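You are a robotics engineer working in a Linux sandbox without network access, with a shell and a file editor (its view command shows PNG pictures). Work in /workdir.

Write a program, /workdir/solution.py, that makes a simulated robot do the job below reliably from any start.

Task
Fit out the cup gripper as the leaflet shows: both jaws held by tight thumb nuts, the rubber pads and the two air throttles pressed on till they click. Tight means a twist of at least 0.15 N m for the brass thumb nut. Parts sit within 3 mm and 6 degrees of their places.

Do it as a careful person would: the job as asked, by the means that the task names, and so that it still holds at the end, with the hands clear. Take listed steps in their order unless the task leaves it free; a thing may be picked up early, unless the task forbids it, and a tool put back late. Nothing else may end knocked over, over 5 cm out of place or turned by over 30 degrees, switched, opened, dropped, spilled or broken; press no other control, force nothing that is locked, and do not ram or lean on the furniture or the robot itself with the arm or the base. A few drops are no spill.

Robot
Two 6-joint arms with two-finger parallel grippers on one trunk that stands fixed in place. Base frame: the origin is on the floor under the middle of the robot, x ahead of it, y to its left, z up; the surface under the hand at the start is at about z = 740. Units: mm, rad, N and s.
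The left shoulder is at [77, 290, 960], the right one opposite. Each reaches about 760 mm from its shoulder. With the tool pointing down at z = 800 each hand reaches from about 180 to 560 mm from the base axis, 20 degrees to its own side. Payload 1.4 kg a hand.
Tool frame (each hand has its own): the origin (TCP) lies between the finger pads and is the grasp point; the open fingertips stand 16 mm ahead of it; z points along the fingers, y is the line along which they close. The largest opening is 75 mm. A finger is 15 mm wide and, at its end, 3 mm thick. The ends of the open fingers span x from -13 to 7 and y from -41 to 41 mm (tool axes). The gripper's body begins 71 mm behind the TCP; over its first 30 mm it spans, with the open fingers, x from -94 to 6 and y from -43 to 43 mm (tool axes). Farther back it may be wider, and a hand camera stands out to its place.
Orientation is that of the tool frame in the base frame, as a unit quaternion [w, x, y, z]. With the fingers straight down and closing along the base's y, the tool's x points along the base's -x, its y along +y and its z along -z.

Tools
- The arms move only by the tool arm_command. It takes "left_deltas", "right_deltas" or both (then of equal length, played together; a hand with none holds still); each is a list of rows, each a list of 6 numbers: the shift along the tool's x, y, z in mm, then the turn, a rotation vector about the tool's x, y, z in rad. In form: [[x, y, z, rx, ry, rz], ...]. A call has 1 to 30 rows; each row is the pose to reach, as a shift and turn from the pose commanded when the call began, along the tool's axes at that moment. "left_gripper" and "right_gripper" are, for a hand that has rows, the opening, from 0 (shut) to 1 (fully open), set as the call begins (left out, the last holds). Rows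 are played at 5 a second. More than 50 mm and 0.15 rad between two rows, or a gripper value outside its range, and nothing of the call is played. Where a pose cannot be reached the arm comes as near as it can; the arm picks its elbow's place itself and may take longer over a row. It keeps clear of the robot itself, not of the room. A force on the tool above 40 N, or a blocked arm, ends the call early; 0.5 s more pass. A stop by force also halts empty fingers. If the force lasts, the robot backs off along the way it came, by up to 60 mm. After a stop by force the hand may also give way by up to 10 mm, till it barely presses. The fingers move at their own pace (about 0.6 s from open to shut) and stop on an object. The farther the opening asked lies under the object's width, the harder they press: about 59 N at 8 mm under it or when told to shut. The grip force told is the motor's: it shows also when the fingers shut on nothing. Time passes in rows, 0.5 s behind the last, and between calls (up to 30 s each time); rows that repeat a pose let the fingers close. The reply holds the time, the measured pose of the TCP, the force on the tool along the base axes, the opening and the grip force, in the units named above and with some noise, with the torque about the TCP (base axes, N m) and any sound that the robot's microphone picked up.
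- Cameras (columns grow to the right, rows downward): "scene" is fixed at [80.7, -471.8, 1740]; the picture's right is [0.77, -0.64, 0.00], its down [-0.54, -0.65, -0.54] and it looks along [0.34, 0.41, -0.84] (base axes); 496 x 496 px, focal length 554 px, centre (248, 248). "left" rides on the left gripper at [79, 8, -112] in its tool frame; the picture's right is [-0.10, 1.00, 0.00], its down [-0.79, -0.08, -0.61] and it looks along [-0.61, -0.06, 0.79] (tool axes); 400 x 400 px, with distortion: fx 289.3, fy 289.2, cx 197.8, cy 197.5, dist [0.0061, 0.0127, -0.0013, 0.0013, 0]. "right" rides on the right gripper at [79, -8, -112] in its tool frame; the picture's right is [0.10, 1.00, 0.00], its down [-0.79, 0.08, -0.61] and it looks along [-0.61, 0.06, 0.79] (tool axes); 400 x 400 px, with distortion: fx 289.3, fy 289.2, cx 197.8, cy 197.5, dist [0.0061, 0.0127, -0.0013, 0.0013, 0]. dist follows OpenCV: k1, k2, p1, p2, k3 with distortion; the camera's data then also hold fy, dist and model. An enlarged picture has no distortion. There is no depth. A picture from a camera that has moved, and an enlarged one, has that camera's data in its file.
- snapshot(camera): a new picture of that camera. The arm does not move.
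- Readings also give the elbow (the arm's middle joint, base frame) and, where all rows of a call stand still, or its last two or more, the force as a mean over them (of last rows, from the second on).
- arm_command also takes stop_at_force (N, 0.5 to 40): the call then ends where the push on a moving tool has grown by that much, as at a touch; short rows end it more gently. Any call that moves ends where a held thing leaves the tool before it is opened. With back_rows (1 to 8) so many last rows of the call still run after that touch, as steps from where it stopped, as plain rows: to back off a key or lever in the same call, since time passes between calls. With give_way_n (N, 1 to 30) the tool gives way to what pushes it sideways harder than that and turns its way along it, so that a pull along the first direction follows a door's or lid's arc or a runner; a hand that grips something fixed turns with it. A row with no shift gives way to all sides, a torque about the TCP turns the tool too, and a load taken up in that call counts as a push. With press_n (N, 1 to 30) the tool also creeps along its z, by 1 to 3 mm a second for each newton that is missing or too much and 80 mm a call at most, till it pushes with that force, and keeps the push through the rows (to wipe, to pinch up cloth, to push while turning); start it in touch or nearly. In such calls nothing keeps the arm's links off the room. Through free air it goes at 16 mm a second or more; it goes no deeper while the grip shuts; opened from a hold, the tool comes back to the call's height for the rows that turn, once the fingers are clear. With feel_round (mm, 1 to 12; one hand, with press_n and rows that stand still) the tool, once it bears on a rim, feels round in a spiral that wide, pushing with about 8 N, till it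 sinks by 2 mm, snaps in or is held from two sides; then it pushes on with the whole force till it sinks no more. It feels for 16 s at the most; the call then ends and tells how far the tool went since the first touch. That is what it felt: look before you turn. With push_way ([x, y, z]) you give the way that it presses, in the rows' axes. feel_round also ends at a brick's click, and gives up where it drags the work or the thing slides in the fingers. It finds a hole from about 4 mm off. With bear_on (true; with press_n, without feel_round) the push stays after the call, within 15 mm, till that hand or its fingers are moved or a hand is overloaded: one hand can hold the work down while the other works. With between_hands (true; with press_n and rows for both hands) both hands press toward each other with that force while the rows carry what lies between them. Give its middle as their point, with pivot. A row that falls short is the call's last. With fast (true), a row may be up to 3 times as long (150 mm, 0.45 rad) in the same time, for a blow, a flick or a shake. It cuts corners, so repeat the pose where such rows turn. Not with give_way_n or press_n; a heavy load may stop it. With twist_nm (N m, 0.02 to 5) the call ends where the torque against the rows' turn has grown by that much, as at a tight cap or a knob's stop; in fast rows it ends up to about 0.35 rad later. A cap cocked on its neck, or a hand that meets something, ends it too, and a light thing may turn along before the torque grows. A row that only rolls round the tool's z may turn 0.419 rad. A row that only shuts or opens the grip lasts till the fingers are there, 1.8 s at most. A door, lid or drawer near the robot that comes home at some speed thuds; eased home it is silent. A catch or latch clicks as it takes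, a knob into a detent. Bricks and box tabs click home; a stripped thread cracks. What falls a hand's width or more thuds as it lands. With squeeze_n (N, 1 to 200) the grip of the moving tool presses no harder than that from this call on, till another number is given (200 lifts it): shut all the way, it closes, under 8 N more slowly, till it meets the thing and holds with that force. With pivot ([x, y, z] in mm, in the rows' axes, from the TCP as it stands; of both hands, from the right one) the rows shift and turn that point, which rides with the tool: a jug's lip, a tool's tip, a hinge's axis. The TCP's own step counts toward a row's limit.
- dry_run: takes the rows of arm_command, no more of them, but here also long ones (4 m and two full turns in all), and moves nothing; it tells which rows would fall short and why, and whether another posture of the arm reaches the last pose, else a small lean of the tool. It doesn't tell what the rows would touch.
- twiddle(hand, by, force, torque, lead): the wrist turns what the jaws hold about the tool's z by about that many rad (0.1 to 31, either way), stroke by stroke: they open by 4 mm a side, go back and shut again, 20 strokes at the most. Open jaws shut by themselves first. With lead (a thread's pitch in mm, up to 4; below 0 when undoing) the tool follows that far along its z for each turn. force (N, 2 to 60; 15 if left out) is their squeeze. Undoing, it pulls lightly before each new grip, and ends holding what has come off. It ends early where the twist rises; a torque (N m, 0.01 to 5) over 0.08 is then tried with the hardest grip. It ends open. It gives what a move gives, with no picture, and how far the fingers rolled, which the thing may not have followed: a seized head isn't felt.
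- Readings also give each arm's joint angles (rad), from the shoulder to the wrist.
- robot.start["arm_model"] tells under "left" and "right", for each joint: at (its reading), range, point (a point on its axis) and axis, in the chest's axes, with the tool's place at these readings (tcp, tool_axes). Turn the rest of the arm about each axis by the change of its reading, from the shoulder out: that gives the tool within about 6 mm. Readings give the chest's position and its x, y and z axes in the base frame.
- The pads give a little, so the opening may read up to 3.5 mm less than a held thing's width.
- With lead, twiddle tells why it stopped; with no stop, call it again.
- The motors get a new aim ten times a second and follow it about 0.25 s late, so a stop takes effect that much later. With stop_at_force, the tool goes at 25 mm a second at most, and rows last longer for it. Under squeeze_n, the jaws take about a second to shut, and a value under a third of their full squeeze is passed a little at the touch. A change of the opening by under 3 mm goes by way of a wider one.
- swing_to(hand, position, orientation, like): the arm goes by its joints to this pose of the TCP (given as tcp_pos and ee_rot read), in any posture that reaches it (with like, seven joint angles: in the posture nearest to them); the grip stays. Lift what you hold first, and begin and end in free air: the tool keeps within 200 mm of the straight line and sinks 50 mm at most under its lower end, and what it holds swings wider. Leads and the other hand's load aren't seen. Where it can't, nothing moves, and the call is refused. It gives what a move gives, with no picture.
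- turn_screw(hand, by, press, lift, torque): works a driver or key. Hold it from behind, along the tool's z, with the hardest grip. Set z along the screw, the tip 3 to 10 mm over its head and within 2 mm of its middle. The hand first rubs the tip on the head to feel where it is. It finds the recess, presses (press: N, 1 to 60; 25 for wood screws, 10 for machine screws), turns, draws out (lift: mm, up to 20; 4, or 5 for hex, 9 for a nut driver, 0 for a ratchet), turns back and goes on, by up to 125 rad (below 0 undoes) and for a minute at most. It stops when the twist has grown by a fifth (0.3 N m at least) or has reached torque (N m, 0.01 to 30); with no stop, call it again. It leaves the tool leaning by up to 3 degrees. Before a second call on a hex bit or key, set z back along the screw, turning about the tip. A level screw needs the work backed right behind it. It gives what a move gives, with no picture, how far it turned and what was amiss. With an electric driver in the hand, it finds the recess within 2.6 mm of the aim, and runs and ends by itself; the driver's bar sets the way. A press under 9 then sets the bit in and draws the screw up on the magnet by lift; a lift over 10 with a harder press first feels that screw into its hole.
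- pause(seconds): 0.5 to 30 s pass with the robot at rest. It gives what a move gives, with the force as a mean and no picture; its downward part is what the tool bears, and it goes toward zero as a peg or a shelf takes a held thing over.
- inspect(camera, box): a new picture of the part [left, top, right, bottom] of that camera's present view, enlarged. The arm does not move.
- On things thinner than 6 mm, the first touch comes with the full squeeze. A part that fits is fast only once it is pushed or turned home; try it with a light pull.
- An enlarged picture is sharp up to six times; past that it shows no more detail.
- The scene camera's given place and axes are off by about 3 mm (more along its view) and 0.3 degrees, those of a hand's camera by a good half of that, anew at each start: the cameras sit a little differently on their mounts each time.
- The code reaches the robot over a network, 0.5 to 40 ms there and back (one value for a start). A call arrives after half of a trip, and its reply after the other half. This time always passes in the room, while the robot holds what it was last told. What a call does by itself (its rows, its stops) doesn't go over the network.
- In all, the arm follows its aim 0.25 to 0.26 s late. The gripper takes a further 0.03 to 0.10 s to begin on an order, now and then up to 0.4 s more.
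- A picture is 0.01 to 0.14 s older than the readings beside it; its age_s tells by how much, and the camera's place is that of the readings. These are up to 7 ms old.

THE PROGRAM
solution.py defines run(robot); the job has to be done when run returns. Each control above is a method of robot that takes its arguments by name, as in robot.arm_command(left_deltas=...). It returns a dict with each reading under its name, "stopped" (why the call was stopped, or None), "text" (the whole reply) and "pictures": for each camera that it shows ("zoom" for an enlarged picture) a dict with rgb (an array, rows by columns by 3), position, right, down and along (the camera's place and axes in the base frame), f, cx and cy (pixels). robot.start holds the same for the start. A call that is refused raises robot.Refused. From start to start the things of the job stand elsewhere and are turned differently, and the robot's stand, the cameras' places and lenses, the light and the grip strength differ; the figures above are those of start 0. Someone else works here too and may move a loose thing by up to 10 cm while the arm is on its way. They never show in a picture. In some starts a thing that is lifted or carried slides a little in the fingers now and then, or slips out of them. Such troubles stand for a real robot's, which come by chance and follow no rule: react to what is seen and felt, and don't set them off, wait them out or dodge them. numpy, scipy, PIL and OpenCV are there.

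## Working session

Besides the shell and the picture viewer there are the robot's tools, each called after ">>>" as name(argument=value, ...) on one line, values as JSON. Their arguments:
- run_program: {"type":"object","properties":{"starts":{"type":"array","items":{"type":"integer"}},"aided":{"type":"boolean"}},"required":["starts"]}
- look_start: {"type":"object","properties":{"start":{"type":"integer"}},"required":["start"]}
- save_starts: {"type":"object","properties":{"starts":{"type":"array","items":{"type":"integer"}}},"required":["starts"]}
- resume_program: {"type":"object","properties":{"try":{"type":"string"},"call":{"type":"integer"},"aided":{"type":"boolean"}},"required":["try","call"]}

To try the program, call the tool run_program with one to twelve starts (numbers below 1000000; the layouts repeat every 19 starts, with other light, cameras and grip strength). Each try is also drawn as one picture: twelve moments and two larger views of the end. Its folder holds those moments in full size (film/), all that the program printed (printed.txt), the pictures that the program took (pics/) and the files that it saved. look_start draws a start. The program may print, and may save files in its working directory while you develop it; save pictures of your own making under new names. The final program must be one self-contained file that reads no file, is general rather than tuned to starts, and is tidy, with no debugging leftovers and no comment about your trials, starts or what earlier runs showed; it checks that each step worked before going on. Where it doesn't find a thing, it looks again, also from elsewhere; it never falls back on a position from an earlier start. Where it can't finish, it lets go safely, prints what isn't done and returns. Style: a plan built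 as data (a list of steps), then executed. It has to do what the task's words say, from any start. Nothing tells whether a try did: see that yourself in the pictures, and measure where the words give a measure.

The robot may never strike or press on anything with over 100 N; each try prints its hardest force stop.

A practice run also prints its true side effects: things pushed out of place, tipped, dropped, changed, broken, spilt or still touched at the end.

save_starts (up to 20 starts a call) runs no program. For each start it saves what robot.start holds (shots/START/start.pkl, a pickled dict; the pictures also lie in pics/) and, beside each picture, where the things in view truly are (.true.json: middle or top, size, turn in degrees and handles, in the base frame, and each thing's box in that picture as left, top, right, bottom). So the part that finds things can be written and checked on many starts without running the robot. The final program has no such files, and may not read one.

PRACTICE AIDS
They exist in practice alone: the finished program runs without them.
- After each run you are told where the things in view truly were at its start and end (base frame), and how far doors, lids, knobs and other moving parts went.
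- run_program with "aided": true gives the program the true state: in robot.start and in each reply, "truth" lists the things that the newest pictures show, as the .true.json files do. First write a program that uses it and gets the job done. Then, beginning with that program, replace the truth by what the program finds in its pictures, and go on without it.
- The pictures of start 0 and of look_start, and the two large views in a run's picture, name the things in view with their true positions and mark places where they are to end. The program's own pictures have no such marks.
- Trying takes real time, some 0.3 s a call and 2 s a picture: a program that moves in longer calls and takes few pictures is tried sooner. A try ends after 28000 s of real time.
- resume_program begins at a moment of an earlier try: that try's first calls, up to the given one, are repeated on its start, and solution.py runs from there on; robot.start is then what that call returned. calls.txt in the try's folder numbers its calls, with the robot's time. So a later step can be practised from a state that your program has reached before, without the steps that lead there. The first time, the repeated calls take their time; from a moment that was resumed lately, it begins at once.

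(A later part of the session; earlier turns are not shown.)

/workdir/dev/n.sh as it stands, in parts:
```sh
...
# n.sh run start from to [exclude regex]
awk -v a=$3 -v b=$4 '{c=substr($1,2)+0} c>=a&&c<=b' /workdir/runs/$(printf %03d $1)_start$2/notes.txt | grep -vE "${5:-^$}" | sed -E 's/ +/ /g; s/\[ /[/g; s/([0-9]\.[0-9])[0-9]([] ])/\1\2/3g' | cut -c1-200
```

>>> run_program(starts=[14,2,6,7,10,12,17,18], aided=true)

```text
start 14: the program ran to its end; ended at 839 s after 609 calls; force stops 0; side effects: none; picture: runs/026_start14/film.png
truly, at the start (base frame, mm): left gripper jaw middle [519.0, -156.0, 755.0], turned 14.0 degrees; right gripper jaw middle [413.0, 97.0, 755.0], turned 37.0 degrees; brass thumb nut middle [519.0, -304.0, 747.0], turned 107.0 degrees; brass thumb nut middle [435.0, -411.0, 747.0], turned -84.0 degrees; rubber grip pad middle [408.0, 233.0, 752.0], turned 84.0 degrees; rubber grip pad middle [585.0, 289.0, 752.0], turned 60.0 degrees; rubber grip pad middle [583.0, 337.0, 752.0], turned -6.0 degrees; rubber grip pad middle [676.0, 259.0, 752.0], turned 109.0 degrees; blue air throttle middle [646.0, -335.0, 757.0], turned -117.0 degrees; red air throttle middle [532.0, -262.0, 757.0], turned -31.0 degrees
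truly, at the end (base frame, mm): left gripper jaw middle [528.0, 59.0, 821.0], turned -90.0 degrees; right gripper jaw middle [528.0, -16.0, 821.0], turned -93.0 degrees; brass thumb nut middle [588.0, -13.0, 833.0], turned 90.0 degrees; brass thumb nut middle [588.0, 53.0, 833.0], turned -43.0 degrees; rubber grip pad middle [517.0, 16.0, 760.0], turned 74.0 degrees; rubber grip pad middle [524.0, -20.0, 833.0], turned 32.0 degrees; rubber grip pad middle [579.0, 336.0, 752.0], turned -7.0 degrees; rubber grip pad middle [521.0, 65.0, 758.0], turned 165.0 degrees; blue air throttle middle [640.0, 53.0, 820.0], turned -59.0 degrees; red air throttle middle [390.0, -334.0, 749.0], turned -143.0 degrees; gripper leaflet middle [802.0, -19.0, 873.0], turned -77.0 degrees
Setback: dropped on purpose
Setback: dropped on purpose
Setback: dropped on purpose
Setback: dropped on purpose
Setback: dropped on purpose
Setback: dropped on purpose
Setback: dropped on purpose
Setback: no hand gets at the rubber pad
Setback: no hand gets at the rubber pad
Setback: no hand gets at the rubber pad
FAILED left inner pad
Setback: dropped on purpose
Setback: dropped on purpose
Setback: no hand gets at the red throttle
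Setback: no hand gets at the red throttle
Setback: no hand gets at the red throttle
FAILED red throttle

start 2: the program ran to its end; ended at 959 s after 586 calls; force stops 0; side effects: none; picture: runs/026_start2/film.png
truly, at the start (base frame, mm): left gripper jaw middle [374.0, -43.0, 755.0], turned 54.0 degrees; right gripper jaw middle [412.0, 218.0, 755.0], turned -42.0 degrees; brass thumb nut middle [528.0, -119.0, 747.0], turned -177.0 degrees; brass thumb nut middle [387.0, -245.0, 747.0], turned 110.0 degrees; rubber grip pad middle [429.0, 316.0, 752.0], turned -95.0 degrees; rubber grip pad middle [497.0, 346.0, 752.0], turned -66.0 degrees; rubber grip pad middle [486.0, 529.0, 752.0], turned -44.0 degrees; rubber grip pad middle [619.0, 301.0, 752.0], turned 54.0 degrees; blue air throttle middle [429.0, -195.0, 757.0], turned -174.0 degrees; red air throttle middle [399.0, -150.0, 757.0], turned -116.0 degrees
truly, at the end (base frame, mm): left gripper jaw middle [529.0, 108.0, 821.0], turned -90.0 degrees; right gripper jaw middle [529.0, 33.0, 821.0], turned -92.0 degrees; brass thumb nut middle [588.0, 37.0, 833.0], turned -79.0 degrees; brass thumb nut middle [588.0, 103.0, 833.0], turned 128.0 degrees; rubber grip pad middle [524.0, 112.0, 833.0], turned -116.0 degrees; rubber grip pad middle [504.0, 280.0, 750.0], turned 110.0 degrees; rubber grip pad middle [486.0, 529.0, 752.0], turned -44.0 degrees; rubber grip pad middle [524.0, 29.0, 833.0], turned 21.0 degrees; blue air throttle middle [640.0, 103.0, 820.0], turned -130.0 degrees; red air throttle middle [640.0, 37.0, 820.0], turned -66.0 degrees; gripper leaflet middle [807.0, 94.0, 873.0], turned -104.0 degrees
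Setback: dropped on purpose
Setback: dropped on purpose
Setback: left hand out of reach, approached as far as the arm can
Setback: dropped on purpose
Setback: dropped on purpose
Setback: the cup gripper does not show as it should
Setback: dropped on purpose
Setback: dropped on purpose
Setback: dropped on purpose

start 6: the program ran to its end; ended at 2176 s after 1288 calls; force stops 0; side effects: none; picture: runs/026_start6/film.png
truly, at the start (base frame, mm): left gripper jaw middle [393.0, -169.0, 755.0], turned -177.0 degrees; right gripper jaw middle [575.0, 172.0, 755.0], turned -153.0 degrees; brass thumb nut middle [534.0, -200.0, 747.0], turned -85.0 degrees; brass thumb nut middle [493.0, -324.0, 747.0], turned -125.0 degrees; rubber grip pad middle [477.0, 240.0, 752.0], turned -131.0 degrees; rubber grip pad middle [504.0, 330.0, 752.0], turned 22.0 degrees; rubber grip pad middle [453.0, 314.0, 752.0], turned -119.0 degrees; rubber grip pad middle [576.0, 272.0, 752.0], turned 97.0 degrees; blue air throttle middle [682.0, -360.0, 757.0], turned -76.0 degrees; red air throttle middle [687.0, -194.0, 757.0], turned -144.0 degrees
truly, at the end (base frame, mm): left gripper jaw middle [528.0, 57.0, 821.0], turned -89.0 degrees; right gripper jaw middle [528.0, -15.0, 821.0], turned -94.0 degrees; brass thumb nut middle [588.0, -13.0, 833.0], turned 85.0 degrees; brass thumb nut middle [588.0, 53.0, 833.0], turned -78.0 degrees; rubber grip pad middle [550.0, 6.0, 758.0], turned -177.0 degrees; rubber grip pad middle [524.0, 61.0, 833.0], turned 93.0 degrees; rubber grip pad middle [524.0, -19.0, 833.0], turned -160.0 degrees; rubber grip pad middle [636.0, 245.0, 750.0], turned -55.0 degrees; blue air throttle middle [640.0, 53.0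, 820.0], turned -47.0 degrees; red air throttle middle [640.0, -13.0, 820.0], turned 65.0 degrees; gripper leaflet middle [794.0, 92.0, 873.0], turned -79.0 degrees
Setback: dropped on purpose
Setback: dropped on purpose
Setback: stopped in row 8 (left hand): the held thing left the tool; the commanded pose is now the measured one
Setback: dropped on purpose
Setback: dropped on purpose
Setback: dropped on purpose
Setback: dropped on purpose
Setback: the cup gripper does not show as it should
Setback: dropped on purpose
Setback: dropped on purpose
Setback: the rubber pad does not go on
Setback: the rubber pad does not go on
Setback: the rubber pad does not go on
Setback: the rubber pad does not go on
Setback: stopped in row 12 (left hand): the held thing left the tool; the commanded pose is now the measured one
Setback: dropped on purpose
Setback: dropped on purpose
Setback: the fingers did not close on the red throttle
Setback: the fingers did not close on the red throttle
Setback: the fingers did not close on the red throttle
Setback: the fingers did not close on the red throttle

start 7: the program ran to its end; ended at 1323 s after 879 calls; force stops 0; side effects: none; picture: runs/026_start7/film.png
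truly, at the start (base frame, mm): left gripper jaw middle [379.0, -99.0, 755.0], turned 125.0 degrees; right gripper jaw middle [412.0, 112.0, 755.0], turned 35.0 degrees; brass thumb nut middle [450.0, -263.0, 747.0], turned 46.0 degrees; brass thumb nut middle [509.0, -217.0, 747.0], turned -19.0 degrees; rubber grip pad middle [469.0, 343.0, 752.0], turned 88.0 degrees; rubber grip pad middle [462.0, 294.0, 752.0], turned 74.0 degrees; rubber grip pad middle [668.0, 257.0, 752.0], turned 10.0 degrees; rubber grip pad middle [537.0, 201.0, 752.0], turned 62.0 degrees; blue air throttle middle [713.0, -301.0, 757.0], turned -40.0 degrees; red air throttle middle [551.0, -186.0, 757.0], turned -128.0 degrees
truly, at the end (base frame, mm): left gripper jaw middle [528.0, 8.0, 821.0], turned -90.0 degrees; right gripper jaw middle [529.0, -66.0, 821.0], turned -93.0 degrees; brass thumb nut middle [588.0, 3.0, 833.0], turned 78.0 degrees; brass thumb nut middle [588.0, -63.0, 833.0], turned 5.0 degrees; rubber grip pad middle [470.0, 343.0, 752.0], turned 93.0 degrees; rubber grip pad middle [525.0, -70.0, 833.0], turned 39.0 degrees; rubber grip pad middle [543.0, -79.0, 758.0], turned -138.0 degrees; rubber grip pad middle [540.0, 72.0, 752.0], turned 56.0 degrees; blue air throttle middle [640.0, 3.0, 820.0], turned -37.0 degrees; red air throttle middle [640.0, -63.0, 820.0], turned 3.0 degrees; gripper leaflet middle [792.0, -27.0, 873.0], turned -87.0 degrees
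Setback: dropped on purpose
Setback: dropped on purpose
Setback: dropped on purpose
Setback: dropped on purpose
Setback: stopped in row 9 (right hand): the held thing left the tool; the commanded pose is now the measured one
Setback: dropped on purpose
Setback: dropped on purpose
Setback: dropped on purpose
Setback: no hand gets at the rubber pad
Setback: no hand gets at the rubber pad
Setback: no hand gets at the rubber pad
FAILED left inner pad
Setback: dropped on purpose
Setback: dropped on purpose

start 10: the program ran to its end; ended at 1925 s after 678 calls; force stops 1, the hardest at 40 N; side effects: none; picture: runs/026_start10/film.png
truly, at the start (base frame, mm): left gripper jaw middle [527.0, -132.0, 755.0], turned 82.0 degrees; right gripper jaw middle [300.0, 117.0, 755.0], turned 6.0 degrees; brass thumb nut middle [321.0, -297.0, 747.0], turned 175.0 degrees; brass thumb nut middle [486.0, -409.0, 747.0], turned -75.0 degrees; rubber grip pad middle [292.0, 316.0, 752.0], turned -140.0 degrees; rubber grip pad middle [491.0, 294.0, 752.0], turned -26.0 degrees; rubber grip pad middle [658.0, 381.0, 752.0], turned -105.0 degrees; rubber grip pad middle [448.0, 242.0, 752.0], turned -101.0 degrees; blue air throttle middle [744.0, -271.0, 757.0], turned -57.0 degrees
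truly, at the end (base frame, mm): left gripper jaw middle [528.0, 59.0, 821.0], turned -90.0 degrees; right gripper jaw middle [448.0, 51.0, 762.0], turned 15.0 degrees; brass thumb nut middle [549.0, 3.0, 758.0], turned -60.0 degrees; brass thumb nut middle [588.0, 53.0, 833.0], turned 45.0 degrees; rubber grip pad middle [292.0, 316.0, 752.0], turned -140.0 degrees; rubber grip pad middle [513.0, 227.0, 752.0], turned -34.0 degrees; rubber grip pad middle [658.0, 381.0, 752.0], turned -105.0 degrees; rubber grip pad middle [524.0, 63.0, 833.0], turned -49.0 degrees; blue air throttle middle [640.0, 53.0, 820.0], turned -39.0 degrees; red air throttle middle [640.0, -13.0, 820.0], turned -136.0 degrees; gripper leaflet middle [812.0, -2.0, 873.0], turned -96.0 degrees
Setback: dropped on purpose
Setback: dropped on purpose
Setback: no right jaw was found
Setback: no right jaw was found
Setback: no right jaw was found
FAILED right jaw
Setback: dropped on purpose
Setback: stopped in row 6 (right hand): the force on the tool passed its limit at 40 N (the readings are from after the stop); the commanded pose is now the measured one
Setback: dropped on purpose
Setback: dropped on purpose
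Setback: dropped on purpose

start 12: the program ran to its end; ended at 896 s after 568 calls; force stops 0; side effects: none; picture: runs/026_start12/film.png
truly, at the start (base frame, mm): left gripper jaw middle [370.0, -51.0, 755.0], turned 9.0 degrees; right gripper jaw middle [493.0, 235.0, 755.0], turned 8.0 degrees; brass thumb nut middle [454.0, -159.0, 747.0], turned -48.0 degrees; brass thumb nut middle [549.0, -196.0, 747.0], turned 53.0 degrees; rubber grip pad middle [399.0, 311.0, 752.0], turned -138.0 degrees; rubber grip pad middle [541.0, 366.0, 752.0], turned 118.0 degrees; rubber grip pad middle [706.0, 430.0, 752.0], turned 33.0 degrees; rubber grip pad middle [575.0, 243.0, 752.0], turned -127.0 degrees; blue air throttle middle [465.0, -253.0, 757.0], turned -5.0 degrees; red air throttle middle [556.0, -155.0, 757.0], turned -101.0 degrees
truly, at the end (base frame, mm): left gripper jaw middle [529.0, 109.0, 821.0], turned -90.0 degrees; right gripper jaw middle [528.0, 33.0, 821.0], turned -92.0 degrees; brass thumb nut middle [588.0, 103.0, 833.0], turned -42.0 degrees; brass thumb nut middle [588.0, 37.0, 833.0], turned 6.0 degrees; rubber grip pad middle [512.0, 90.0, 758.0], turned 34.0 degrees; rubber grip pad middle [539.0, 366.0, 752.0], turned 118.0 degrees; rubber grip pad middle [524.0, 113.0, 833.0], turned -3.0 degrees; rubber grip pad middle [524.0, 30.0, 833.0], turned -154.0 degrees; blue air throttle middle [640.0, 103.0, 820.0], turned 39.0 degrees; red air throttle middle [640.0, 37.0, 820.0], turned -120.0 degrees; gripper leaflet middle [823.0, 5.0, 873.0], turned -81.0 degrees
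Setback: dropped on purpose
Setback: dropped on purpose
Setback: dropped on purpose
Setback: dropped on purpose
Setback: dropped on purpose
Setback: dropped on purpose
Setback: dropped on purpose
Setback: dropped on purpose

start 17: the program ran to its end; ended at 2381 s after 703 calls; force stops 0; side effects: none; picture: runs/026_start17/film.png
truly, at the start (base frame, mm): left gripper jaw middle [407.0, -145.0, 755.0], turned -88.0 degrees; right gripper jaw middle [389.0, 102.0, 755.0], turned -128.0 degrees; brass thumb nut middle [455.0, -365.0, 747.0], turned -160.0 degrees; brass thumb nut middle [375.0, -391.0, 747.0], turned -177.0 degrees; rubber grip pad middle [347.0, 295.0, 752.0], turned -14.0 degrees; rubber grip pad middle [501.0, 167.0, 752.0], turned -46.0 degrees; rubber grip pad middle [642.0, 221.0, 752.0], turned -77.0 degrees; blue air throttle middle [589.0, -311.0, 757.0], turned -127.0 degrees; red air throttle middle [566.0, -173.0, 757.0], turned -97.0 degrees
truly, at the end (base frame, mm): left gripper jaw middle [529.0, 10.0, 821.0], turned -92.0 degrees; right gripper jaw middle [515.0, -32.0, 805.0], turned 103.0 degrees; brass thumb nut middle [588.0, 3.0, 833.0], turned -172.0 degrees; brass thumb nut middle [375.0, -391.0, 747.0], turned -177.0 degrees; rubber grip pad middle [347.0, 295.0, 752.0], turned -14.0 degrees; rubber grip pad middle [516.0, 106.0, 752.0], turned -51.0 degrees; rubber grip pad middle [524.0, 14.0, 833.0], turned -99.0 degrees; blue air throttle middle [640.0, 3.0, 820.0], turned -125.0 degrees; red air throttle middle [640.0, -63.0, 820.0], turned -137.0 degrees; gripper leaflet middle [784.0, -161.0, 873.0], turned -99.0 degrees
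Setback: dropped on purpose
Setback: dropped on purpose
Setback: no right jaw was found
Setback: no right jaw was found
Setback: no right jaw was found
FAILED right jaw
Setback: dropped on purpose
Setback: dropped on purpose
Setback: dropped on purpose

start 18: the program ran to its end; ended at 749 s after 555 calls; force stops 0; side effects: none; picture: runs/026_start18/film.png
truly, at the start (base frame, mm): left gripper jaw middle [447.0, -158.0, 755.0], turned 153.0 degrees; right gripper jaw middle [453.0, 125.0, 755.0], turned -55.0 degrees; brass thumb nut middle [358.0, -253.0, 747.0], turned 9.0 degrees; brass thumb nut middle [543.0, -300.0, 747.0], turned 91.0 degrees; rubber grip pad middle [427.0, 383.0, 752.0], turned 132.0 degrees; rubber grip pad middle [337.0, 251.0, 752.0], turned -169.0 degrees; rubber grip pad middle [622.0, 331.0, 752.0], turned 117.0 degrees; rubber grip pad middle [476.0, 271.0, 752.0], turned -85.0 degrees; blue air throttle middle [585.0, -324.0, 757.0], turned 4.0 degrees; red air throttle middle [525.0, -388.0, 757.0], turned 141.0 degrees
truly, at the end (base frame, mm): left gripper jaw middle [529.0, 61.0, 821.0], turned -92.0 degrees; right gripper jaw middle [528.0, -17.0, 821.0], turned -92.0 degrees; brass thumb nut middle [588.0, 53.0, 833.0], turned 10.0 degrees; brass thumb nut middle [602.0, 13.0, 805.0], turned -49.0 degrees; rubber grip pad middle [525.0, 65.0, 833.0], turned 97.0 degrees; rubber grip pad middle [524.0, -20.0, 833.0], turned 103.0 degrees; rubber grip pad middle [583.0, 93.0, 760.0], turned 99.0 degrees; rubber grip pad middle [465.0, 251.0, 750.0], turned -87.0 degrees; blue air throttle middle [640.0, 53.0, 820.0], turned 64.0 degrees; red air throttle middle [640.0, -13.0, 820.0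], turned 174.0 degrees; gripper leaflet middle [785.0, 42.0, 873.0], turned -87.0 degrees
Setback: dropped on purpose
Setback: dropped on purpose
Setback: the fingers did not close on the thumb nut
Setback: no hand gets at the thumb nut
Setback: no hand gets at the thumb nut
Setback: no hand gets at the thumb nut
FAILED right thumb nut
Setback: dropped on purpose
Setback: dropped on purpose
Setback: dropped on purpose
Setback: dropped on purpose
Setback: dropped on purpose
```

```bash
cd /workdir; cat > dev/ev.sh <<'EOF'
#!/bin/bash
# ev.sh run start regex [from to]
awk -v a=${4:-0} -v b=${5:-99999} '{c=substr($1,2)+0} c>=a&&c<=b' /workdir/runs/$(printf %03d $1)_start$2/notes.txt | grep -E "$3" | grep -v "on purpose" | sed -E "s/\('carry_out', [0-9]+\), //; s/\('([a-z_]+)', [0-9]+\),?/\1/g; s/; the commanded pose is now the measured one//; s/ +/ /g; s/\[ /[/g; s/([0-9]{2})\.[0-9]*/\1/g; s/([0-9]\.[0-9][0-9])[0-9]+/\1/g" | cut -c1-${W:-170}
EOF
chmod +x dev/ev.sh; for s in 2 6 7 10 18; do echo "== $s"; dev/ev.sh 26 $s 'SETBACK|out of reach.*row|cpu' | grep -v "no hand\|was found"; done; echo; dev/ev.sh 26 14 'red thr' 480 | head -12; dev/ev.sh 26 10 'DROP right jaw'; dev/ev.sh 26 17 'DROP right jaw'
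```

```text
== 2
[169 292s] trouble left hand out of reach, approached as far as the arm can row 4 (row 4: the arm would meet the robot's body; short by 7.0 mm and 0.0 rad) [0.2 0.1 -1.4]
[169 292s] SETBACK left hand out of reach, approached as far as the arm can [seat_jaw bring fetch set_down let_go move play]
[362 656s] SETBACK the cup gripper does not show as it should [nut_only start_nut bring line_up sight take_bearings]
[586 959s] cpu 271 {'arm_command': 811, 'swing_to': 2, 'inspect': 323, 'snapshot': 6}
== 6
[155 236s] SETBACK stopped in row 8 (left hand): the held thing left the tool [seat_jaw bring fetch set_down travel travel move play]
[427 667s] SETBACK the cup gripper does not show as it should [press_on leave take_bearings]
[587 915s] SETBACK the rubber pad does not go on [press_on bring]
[667 1048s] SETBACK the rubber pad does not go on [press_on bring]
[748 1187s] SETBACK the rubber pad does not go on [press_on bring]
[824 1316s] SETBACK the rubber pad does not go on [press_on bring]
[826 1323s] SETBACK stopped in row 12 (left hand): the held thing left the tool [set_down travel travel move play]
[1135 1897s] SETBACK the fingers did not close on the red throttle [press_on bring fetch pick]
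[1157 1937s] SETBACK the fingers did not close on the red throttle [press_on bring fetch pick]
[1179 1977s] SETBACK the fingers did not close on the red throttle [press_on bring fetch pick]
[1221 2052s] SETBACK the fingers did not close on the red throttle [press_on bring fetch pick]
[1288 2176s] cpu 606 {'arm_command': 2547, 'swing_to': 2, 'inspect': 808, 'snapshot': 8}
== 7
[397 587s] SETBACK stopped in row 9 (right hand): the held thing left the tool [nut_only start_nut bring travel travel move play]
[879 1323s] cpu 344 {'arm_command': 1123, 'swing_to': 2, 'inspect': 450, 'snapshot': 7}
== 10
[475 1518s] SETBACK stopped in row 6 (right hand): the force on the tool passed its limit at 40 N (the readings are from after the stop) [nut_only start_nut bring line_up
[678 1925s] cpu 1241 {'arm_command': 1191, 'swing_to': 3, 'inspect': 906, 'snapshot': 6}
== 18
[270 369s] SETBACK the fingers did not close on the thumb nut [nut_only start_nut bring fetch pick]
[555 749s] cpu 110 {'arm_command': 705, 'swing_to': 2, 'inspect': 223, 'snapshot': 6}

[530 728s] CHECKPOINT begin red throttle
[534 735s] leg red throttle [140 7.66] 7.65 right tilt 0.78 at [0. 0. 18] 17 from [542 -249 742] 0.07 0.01 to [644 5.1 802 ] 0.38 0.0 True
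[545 751s] DROP red throttle 14 17 [641 -9. 887] [('blue', [640, 53, 820], -59, 0), ('red ', [393, -332, 749], -143, 90)] fixture [566 35]
[549 756s] CHECKPOINT begin red throttle
[557 767s] found red throttle [517 33 765] -0.10 lean 3.02
[567 788s] found red throttle [561 48 763] -0.01 lean 2.87
[573 798s] found red throttle [529 70 747 ] -0.29 lean 1.46
[580 803s] SETBACK no hand gets at the red throttle [press_on bring fetch plan_leg cheapest]
[584 812s] CHECKPOINT begin red throttle
[593 817s] SETBACK no hand gets at the red throttle [press_on bring fetch plan_leg cheapest]
[597 825s] CHECKPOINT begin red throttle
[605 831s] SETBACK no hand gets at the red throttle [press_on bring fetch plan_leg cheapest]
[138 176s] DROP right jaw 11 19 [421 57 892] [('left', [528, 59, 821], -90, 0), ('righ', [448, 51, 762], 15, 12)] fixture [556 26]
[128 156s] DROP right jaw 9 12 [499 -49 890] [('left', [529, 9.0, 821], -90, 0), ('righ', [515, -32, 805], 103, 164)] fixture [555 -31]
```

```bash
cd /workdir && ls && wc -l src/* && cat build.sh && cat src/g_plan.py
```

```text
build.sh
dev
pics
runs
shots
solution.py
src
start0
  241 src/a_geometry.py
  125 src/b_models.py
  263 src/c_vision.py
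  251 src/d_arm.py
  340 src/e_bench.py
  380 src/f_skills.py
   53 src/g_plan.py
 1653 total
#!/bin/bash
# build.sh [final | experiment.py]
cd /workdir
if [ "$1" = final ]; then cat src/?_*.py | grep -v '#DBG$' > solution.py; else cat src/?_*.py dev/hooks.py $1 > solution.py; fi
cat src/?_*.py dev/hooks.py > dev/sol.py
python3 -c "import solution" && wc -l solution.py; rm -rf __pycache__
# ---------------------------------------------------------------- the job

# A step fits a part of a kind at a place on the fixture; a pad's place is given on its jaw.
Step = namedtuple('Step', 'name skill kind place jaw', defaults=[None])
PLAN = [
    Step('left jaw', seat_jaw, LEFT_JAW, (STUD_X, SLIDER_Y, SLIDER_TOP)),
    Step('right jaw', seat_jaw, RIGHT_JAW, (STUD_X, -SLIDER_Y, SLIDER_TOP)),
    Step('left thumb nut', screw_on, NUT, (STUD_X, SLIDER_Y, SLIDER_TOP + JAW_HEIGHT), 'left jaw'),
    Step('right thumb nut', screw_on, NUT, (STUD_X, -SLIDER_Y, SLIDER_TOP + JAW_HEIGHT), 'right jaw'),
    Step('right inner pad', press_on, PAD, (PINS[0][X], -PINS[0][Y], JAW_HEIGHT), 'right jaw'),
    Step('right outer pad', press_on, PAD, (PINS[1][X], -PINS[1][Y], JAW_HEIGHT), 'right jaw'),
    Step('left inner pad', press_on, PAD, (*PINS[0], JAW_HEIGHT), 'left jaw'),
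    Step('left outer pad', press_on, PAD, (*PINS[1], JAW_HEIGHT), 'left jaw'),
    Step('blue throttle', press_on, BLUE_THROTTLE, (PORT_X, SLIDER_Y, PORT_SEAT)),
    Step('red throttle', press_on, RED_THROTTLE, (PORT_X, -SLIDER_Y, PORT_SEAT)),
]
PATIENCE = 9                                # setbacks that a step may have; a dead end counts as three


def persist(robot, bench, action):
    """Runs an action, freeing the hands and trying again after each setback; True if it got done."""
    setbacks = 0
    while setbacks < PATIENCE:
        try:
            if setbacks:
                free_hands(bench)
            action(setbacks > 0)
            return True
        except (Setback, robot.Refused) as setback:
            print(f'Setback: {setback}')
            setbacks += 3 if isinstance(setback, DeadEnd) else 1
            note('SETBACK', setback, [(f.name, f.lineno) for f in traceback.extract_tb(setback.__traceback__)][2:])  #DBG
    return False


def carry_out(bench, step, again):
    checkpoint(bench, 'begin ' + step.name)  #DBG
    seat = (bench.fitted[step.jaw] if step.kind is PAD else bench.fixture).pose @ shift(*step.place)
    if again:
        look_at_seat(bench, step, seat)
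    for arm in bench.arms:
        arm.clicked &= step.name in bench.fitted
    step.skill(bench, step, seat)


def run(robot):
    bench, left = Bench(robot, PLAN), list(PLAN)
    if persist(robot, bench, lambda again: bench.survey()):
        while left and persist(robot, bench, lambda again: carry_out(bench, left[0], again)):
            left.pop(0)
    checkpoint(bench, 'end')  #DBG
    persist(robot, bench, lambda again: withdraw(bench))
    print('Not done: ' + ', '.join(step.name for step in left) if left else 'The cup gripper is fitted out.')
```

```bash
cd /workdir && cat src/e_bench.py
```

```text
# ---------------------------------------------------------------- knowing where things are

SIGHT = np.array([-0.39, 0, 0.92])          # in the tool frame: where the fingers leave the camera's view free
FIXTURE_VIEWS = ((400, 0.45, 0.0), (290, 0.25, 0.45), (330, 0.6, -0.45),      # distance, tilt, yaw
                 (340, 0.3, 0.0), (370, 0.55, 0.4), (300, 0.3, -0.3))
FIXTURE_SEARCH = ((590, 30), (590, 160), (590, -130), (470, 0), (700, 0))
FIXTURE_LOOKOUTS = ((-30, 60, -0.6), (-30, -60, 0.6), (90, 110, 0.0), (90, -110, 0.0))
LOOKOUTS = ((330, 90), (560, 300), (400, 400), (520, 480), (680, 280), (470, 170), (270, 260), (680, 130))


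class Bench:
    """Both arms, and what is known of the things on the table."""

    def __init__(self, robot, plan):
        self.plan = plan
        self.arms = [Arm(robot, 'left'), Arm(robot, 'right')]
        self.fixture = None
        self.fitted = {}                    # the parts on the fixture, by the names of their steps
        self.fast = []                      # those of them that can no longer shift
        self.loose = []
        self.last_seen = {}                 # where a part of each kind last went missing
        self.sightings = []                 # arm, joint readings, and its hand's pose in the fixture's frame

    @property
    def built(self):
        return [self.fixture, *self.fitted.values()] if self.fixture else []

    @property
    def missing(self):
        """The kinds of which more parts are still to be fitted than are known to lie about."""
        needed = [step.kind for step in self.plan if step.name not in self.fitted]
        return [kind for kind in KINDS if needed.count(kind) > sum(part.kind is kind for part in self.loose)]

    def use(self, arm):
        """Gets the other arm out of the way."""
        self.arms[arm is self.arms[0]].park()

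    def look_from_above(self, arm, point, wish):
        """Aims the camera at a point from about the wished distance, tilt and yaw."""
        self.use(arm)
        choices = np.array(list(itertools.product(np.arange(250, 560, 25), np.arange(-0.2, 0.85, 0.1),
                                                  np.arange(-0.9, 1, 0.15))))
        distance, tilt, yaw = choices.T
        yaw = yaw + np.arctan2(point[Y] - arm.base[Y], point[X] - arm.base[X])
        target = arm.mount[:3, 3] + distance[:, None] * SIGHT
        poses = shift(*point) @ turn(Z, yaw) @ turn(Y, -tilt) @ DOWN @ shift(*-target.T)
        cost = arm.strain(poses) + (((choices - wish) / (60, 0.25, 0.3)) ** 2).sum(1)
        cost += 100 * ((poses @ PINCH)[:, Z, 3] < CRUISE)
        arm.opening = FULL_OPENING
        arm.travel(poses[cost.argmin()], wait=True)

    def look_over(self, point, distance=300, yaw=0.0):
        """Aims the nearer arm's camera at a point of the table; returns that arm."""
        arm = self.arms[int(point[Y] < 0)]
        self.look_from_above(arm, (*point[:2], TABLE), (distance, 0.2, yaw))
        return arm

    def survey(self):
        """Finds the fixture, corrects both arms' readings on it, and finds the parts."""
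        for (x, y), arm in itertools.product(FIXTURE_SEARCH, self.arms[::-1]):
            if self.fixture is None:
                self.look_from_above(arm, (x, y, TABLE + 30), FIXTURE_VIEWS[0])
                self.fixture = self.spot_fixture(arm)
        if self.fixture is None:
            raise Setback('the cup gripper was not found')
        for arm in self.arms[::-1]:
            wishes = list(FIXTURE_VIEWS)
            while sum(sighting[0] is arm for sighting in self.sightings) < 3:
                if not wishes:
                    raise Setback(f'the {arm.side} camera does not make out the cup gripper')
                self.look_from_above(arm, self.fixture.centre, wishes.pop(0))
                if seen := self.spot_fixture(arm):
                    self.sightings.append((arm, arm.solve(arm.reading), inv(seen.pose) @ arm.pose))
                    self.calibrate()
            self.scan(arm, untouched=True)
            for x, y in LOOKOUTS[:3]:
                self.scan(self.look_over((x, y * arm.sign), 400), untouched=True)
        for (x, y), sign in itertools.product(LOOKOUTS[3:], (1, -1)):
            if self.missing:
                self.scan(self.look_over((x, y * sign), 400), untouched=True)

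    def spot_fixture(self, arm):
        """Finds the fixture in a picture, starting from what may be its blue or its red port mark."""
        arm.find_fingers()
        view, hand, solids = arm.look(), arm.hand, fixture_solids()
        marks = [(view.on_level(pixels, TABLE + BODY_TOP).mean(0), SLIDER_Y if colour == 'blue' else -SLIDER_Y)
                 for colour, pixels, _ in view.patches([hand]) if colour in ('red', 'blue') and 55 < len(pixels) < 900]
        poses = [self.fixture.pose] if self.fixture else []
        poses += [shift(*mark) @ turn(Z, yaw) @ shift(-PORT_X, -y, -BODY_TOP)
                  for yaw in (0, 0.4, -0.4) for mark, y in marks if on_bench(mark)]
        options = [Thing(solids, pose) for pose in poses]
        return best_match([view], options, [hand], 16, 0.78, (20, 20, 20, 0.06, 0.06, 0.15), 200, insist=True)

    def calibrate(self):
        """Fits the joints' offsets and the fixture's place to all sightings so far."""
        def misses(values):
            self.arms[0].offsets, self.arms[1].offsets = values[:6], values[6:12]
            self.fixture.pose = shift(*values[12:14], TABLE) @ turn(Z, values[14])
            errors = [to_row(inv(arm.frames(angles + arm.offsets)[-1]) @ self.fixture.pose @ hand)
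                      for arm, angles, hand in self.sightings]
            return np.r_[np.ravel(errors / np.repeat([0.8, 0.003], 3)), values[:12] / 0.025]

        before = self.fixture.pose
        first = np.r_[np.zeros(12), before[:2, 3], heading(before)]
        misses(least_squares(misses, first, loss='soft_l1', f_scale=2, x_scale='jac').x)
        for part in self.loose:
            part.pose = self.fixture.pose @ inv(before) @ part.pose
        note('calib', self.arms[0].offsets * 1e3, self.arms[1].offsets * 1e3, to_row(self.fixture.pose), np.abs(misses(np.r_[self.arms[0].offsets, self.arms[1].offsets, self.fixture.pose[:2, 3], heading(self.fixture.pose)])[:-12].reshape(-1, 6)).max(0))  #DBG

    def scan(self, arm, untouched=False):
        """Brings the list of loose parts up to date for what the camera shows."""
        view, screens = arm.look(), [arm.hand, *self.built]
        patches = list(view.patches(screens, [kind.colour for kind in self.missing if not untouched]))
        for part in list(self.loose):
            if view.shows(part.points, screens, 15).all() and not any(
                    view.covered(patch, [part]).sum() > 12 for patch in patches):
                note('gone', part.kind.name, part.centre)  #DBG
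                self.forget(part)
        for patch in patches:
            patch = patch._replace(pixels=patch.pixels[~view.covered(patch, self.loose)])
            fallen = not untouched and any(kind.colour == patch.colour for kind in self.missing)
            if len(patch.pixels) > 12 and (part := self.recognise(arm, view, patch, fallen)):
                self.loose = [part] + [other for other in self.loose if other.kind is not part.kind
                                       or norm(other.centre - part.centre) > 0.8 * part.radius]
                note('found', part.kind.name, part.centre, heading(part.pose), 'lean', lean(part.pose)); obs(arm, part)  #DBG

    def recognise(self, arm, view, patch, fallen):
        """The part that shows as a patch, if there is one."""
        screens, levels = [arm.hand, *self.built], [TABLE]
        if fallen and self.fixture.distance(view.on_level(patch.pixels, TABLE + SLIDER_TOP)).min() < 15:
            levels.append(TABLE + BODY_TOP)
        options = [option for kind in KINDS if kind.colour == patch.colour
                   for level in levels for option in guesses(kind, view, patch, level, fallen)]
        if not best_match([view], options, screens, 8, 0.45):
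            return None
        closer = arm.look(np.vstack([option.points for option in options[:2]]), 15)
        part = contest([closer], options, screens, *((0.6, 30) if options[0].kind.round else (0.76, 90)))
        if part is None or not on_bench(part.centre):
            return None
        gap = min(part.points[:, Z].min() - TABLE, *(thing.distance(part.points).min() for thing in self.built))
        if abs(gap) >= 14: note('implausible', part.kind.name, part.centre, gap)  #DBG
        return part if abs(gap) < 14 else None

    def forget(self, part):
        """Takes a part off the list, noting where it was."""
        self.loose = [other for other in self.loose if other is not part]
        self.last_seen[part.kind.name] = part.centre

    def locate(self, arm, part, margin, quality):
        """Measures a loose part anew; False if it is no longer there."""
        screens = [arm.hand, *self.built, *(other for other in self.loose if other is not part)]
        view = arm.look(part.points, margin)
        seen = best_match([view], [Thing(part.solids, part.pose)], screens, 7, quality, insist=True)
        part.pose = (seen or part).pose
        return seen is not None

    def find(self, kind):
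        """Returns a loose part of that kind that has just been seen where it was seen before."""
        hint = self.last_seen.get(kind.name, self.fixture.centre)[:2]
        lookouts = [(hint, 350), *(((x, y * sign), 400) for x, y in LOOKOUTS for sign in (1, -1))]
        lookouts += [(apply(self.fixture.pose, (x, y, 0))[:2], 300, yaw) for x, y, yaw in FIXTURE_LOOKOUTS]
        lookouts.sort(key=lambda lookout: norm(hint - lookout[0]))
        for _ in range(len(lookouts) + 6):
            known = [part for part in self.loose if part.kind is kind]
            if known:
                part = min(known, key=lambda part: norm(part.centre - self.fixture.centre))
                arm = self.look_over(part.centre)
                if not self.locate(arm, part, 20, 0.6):
                    self.forget(part)
                self.scan(arm)
                if part in self.loose:
                    return part
            elif lookouts:
                self.scan(self.look_over(*lookouts.pop(0)))
        raise DeadEnd(f'no {kind.name} was found')


# ---------------------------------------------------------------- choosing grips

# One carry: the hand's pose in the part's frame, the part's width there, and its poses at both ends.
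Leg = namedtuple('Leg', 'cost arm grip width start end final')
TILTS = np.r_[-0.1:0.65:0.1, 0.66:1.01:0.0425]
SPINS = np.arange(-np.pi, np.pi, np.pi / 18)
RELAY_SPOTS = list(itertools.product(range(290, 471, 45), range(-200, 201, 50)))
RELAY_COST = 3.0
PLAY = 18.0                                 # how much wider than a part the fingers open
STAND = Thing([box(-200, 180, -290, 290, 0, 960)], np.eye(4))   # the robot keeps its hands out of this
SIGHT_LINE = np.linspace((10, 0, -2), (70, 0, -98), 15)     # from a held part to the camera


def grips(kind):
    """The poses of the hand in a part's frame in which it can fit that part."""
    heights = kind.grip_z + 6.5 * (np.cos(TILTS) + np.abs(np.sin(TILTS)))
    return np.vstack([stance(kind.grip_x, 0, heights, yaw, TILTS) for yaw in ((0,) if kind.round else (0, np.pi))])


def clearance(points):
    """The room that points of the hand need, as their places are less sure far from the fingertips."""
    return np.clip(0.04 * (8 - points[:, Z]), 0, 6)


def nearness(slack):
    return np.where(slack < 0, 100 - slack, 4 * np.exp(-np.abs(slack) / 5))


def crowding(poses, opening, things):
    """How much things are in the way of the hand and its camera in each pose; 100 and more at a touch."""
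    local = hand_points(opening)
    points = np.vstack([local, SIGHT_LINE]) @ poses[:, :3, :3].transpose(0, 2, 1) + poses[:, None, :3, 3]
    cost = np.zeros(len(poses))
    for distance in (points[..., Z] - TABLE + 3, *(thing.distance(points) for thing in (STAND, *things))):
        of_hand, of_sight = np.split(distance, [len(local)], 1)
        cost += nearness((of_hand - clearance(local)).min(1)) + 4 * (of_sight.min(1) < 1)
    return cost


def effort(arm, hands, width, things):
    """The cost of having the hand in poses, open round that width; 100 and more where it cannot be."""
    cost = arm.strain(hands) + 20 * (1 + hands[..., Z, Z]) ** 2
    within = cost < 100
    cost[within] += crowding(hands[within], width + PLAY, things)
    return cost


def handling(arm, kind, poses, things):
    """For each of a part's poses and each grip: the cost, and the part's pose as best spun for it."""
    spun = poses[:, None] @ turn(Z, SPINS if kind.round else np.zeros(1))
    cost = effort(arm, spun[:, :, None] @ grips(kind), kind.width, things)
    return cost.min(1), np.take_along_axis(spun, cost.argmin(1)[..., None, None], 1)


def swing_range(arm, kind, seat, grip, things):
    """The widest run of spins in which an arm can hold a round part on its seat with that grip."""
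    hands = seat @ turn(Z, SPINS) @ grip
    free = (arm.strain(hands) + crowding(hands, kind.width + PLAY, things) < 100) & (arm.room(hands)[:, 2] > 0.1)
    runs = [SPINS[list(run)] for ok, run in itertools.groupby(range(len(free)), free.__getitem__) if ok]
    return max(runs, key=len, default=SPINS[:1])


def free_spots(part, things, yaws=SPINS[::3]):
    """Poses on the table between the arms in which a part stands clear of other things."""
    spots = np.vstack([shift(x, y, TABLE) @ turn(Z, yaws) @ shift(*-part.middle[:2]) for x, y in RELAY_SPOTS])
    corners = np.array([apply(spot, part.corners) for spot in spots])
    return spots[np.all([thing.distance(corners).min(1) > 25 for thing in things], 0)]


def tipped(part, up):
    """The pose, on a spot, of a part that is tipped so that a direction in its frame points up."""
    tip = Rotation.from_rotvec(unit(np.cross(up, UP) + 1e-6) * np.arccos(np.clip(up[Z], -1, 1)))
    return make_pose((*part.middle[:2], ((part.middle - part.corners) @ up).max()), tip) @ shift(*-part.middle)


def cheapest(legs, kind):
    leg = min(legs, key=lambda leg: leg.cost, default=None)
    if leg is None or leg.cost >= 100:
        raise DeadEnd(f'no hand gets at the {kind.name}')
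    note('leg', kind.name, np.array([l.cost for l in legs[:4]]), leg.cost, leg.arm.side, 'tilt', np.arccos(-leg.grip[2, 2]), 'at', (leg.grip @ PINCH)[:3, 3], leg.width, 'from', leg.start[:3, 3], heading(leg.start), lean(leg.start), 'to', leg.end[:3, 3], heading(leg.end), lean(leg.end), leg.final)  #DBG
    return leg


def plan_hold(bench, kind, pose, things):
    """The best hold on a part that stays where it is."""
    legs = []
    for arm in bench.arms:
        (costs,), (spun,) = handling(arm, kind, pose[None], things)
        best = costs.argmin()
        legs.append(Leg(costs[best], arm, grips(kind)[best], kind.width, spun[best], spun[best], True))
    return cheapest(legs, kind)


def righting_legs(arm, part, things, spots, onward):
    """Carries that take a part by any handle and put it on a spot, as nearly upright as can be."""
    step = np.pi / 30
    ups = (turn(Y, step * np.arange(-10, 8))[:, None] @ turn(X, step * np.arange(-10, 11)) @ DOWN)[..., Z, :3]
    ups, options = ups.reshape(-1, 3), []   # the upright, in the tool frame, in which the hand may let go
    for handle, width in handles(part.kind):
        holds = handle @ turn(Y, step * np.arange(60)) @ inv(PINCH)
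        costs = effort(arm, part.pose @ holds, width, [*things, part]) + 0.04 * norm(handle[:3, 3] - part.middle)
        points = hand_points(width + PLAY)
        floor = (ups @ points.T - clearance(points)).min(1)
        for grip, cost in zip(holds[costs < 100], costs[costs < 100]):
            up = ups @ grip[:3, :3].T
            foot = (up @ part.corners.T).min(1)
            cost += 25 * np.arccos(up[:, Z].clip(-1, 1)) + 0.15 * (up @ part.middle - foot)
            total = cost + nearness(up @ grip[:3, 3] + floor - foot + 2) + 20 * (1 + ups[:, Z]) ** 2
            best = total.argmin()
            options.append((total[best], cost[best], grip, width, up[best]))
    for _, cost, grip, width, up in sorted(options, key=lambda option: option[0])[:25]:
        ends = spots @ tipped(part, up)
        total = effort(arm, ends @ grip, width, things) + onward
        if total.min() < 100:
            yield Leg((cost + total.min()) / 3, arm, grip, width, part.pose, ends[total.argmin()], False)


def plan_leg(bench, part, seat):
    """The next carry toward a seat: straight there, or to a spot on the table for a new grip."""
    kind, things = part.kind, bench.built + [other for other in bench.loose if other is not part]
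    part.pose = shift(z=max(0.0, TABLE - part.points[:, Z].min())) @ part.pose
    picks = {arm: handling(arm, kind, part.pose[None], things) for arm in bench.arms}
    places = {arm: handling(arm, kind, seat[None], things) for arm in bench.arms}
    for arm, (index, grip) in itertools.product(bench.arms, enumerate(grips(kind)) if kind is NUT else ()):
        spins = swing_range(arm, kind, seat, grip, things)
        places[arm][0][0, index] += 3 / (np.ptp(spins) + 0.01)
        places[arm][1][0, index] = seat @ turn(Z, spins[-1])

    def best(arm, cost, ends, final):
        total = picks[arm][0] + cost
        end, grip = np.unravel_index(total.argmin(), total.shape)
        return Leg(total.min(), arm, grips(kind)[grip], kind.width, picks[arm][1][0, grip], ends[end, grip], final)

    legs = [best(arm, *places[arm], True) for arm in bench.arms]
    ideal = sum(min(cost.min() for cost, _ in table.values()) for table in (picks, places))
    if min(leg.cost for leg in legs) > min(ideal + RELAY_COST, 100):
        spots = free_spots(part, things, np.zeros(1) if kind.round else SPINS[::3])
        stops = {arm: handling(arm, kind, spots, things) for arm in bench.arms}
        onward = np.min([(stops[arm][0] + places[arm][0]).min(1) for arm in bench.arms], 0)
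        onward = RELAY_COST + np.minimum(onward, 40 + onward / 20)
        legs += [best(arm, stops[arm][0] + onward[:, None], stops[arm][1], False) for arm in bench.arms]
        if min(leg.cost for leg in legs) >= 100:
            spots, onward = (free_spots(part, things), 0) if kind.round else (spots, onward)
            legs = [leg for arm in bench.arms for leg in righting_legs(arm, part, things, spots, onward)]
    return cheapest(legs, kind)


# How a nut is turned: the hand's pose in its frame, and its spins at the start and end of a stroke.
Stroke = namedtuple('Stroke', 'arm seat grip start end')


def plan_stroke(bench, seat):
    """The longest stroke that a hand can give a nut without leaning too far."""
    options = []
    for arm, (tilt, grip) in itertools.product(bench.arms, zip(TILTS[:-2], grips(NUT))):
        spins = swing_range(arm, NUT, seat, grip, bench.built)
        options.append((np.ptp(spins) - 2 * max(tilt, 0.65), Stroke(arm, seat, grip, spins[-1], spins[0])))
    stroke = max(options, key=lambda option: option[0])[1]
    if stroke.start - stroke.end < 0.3:
        raise Setback('no hand can turn the thumb nut')
    return stroke
```

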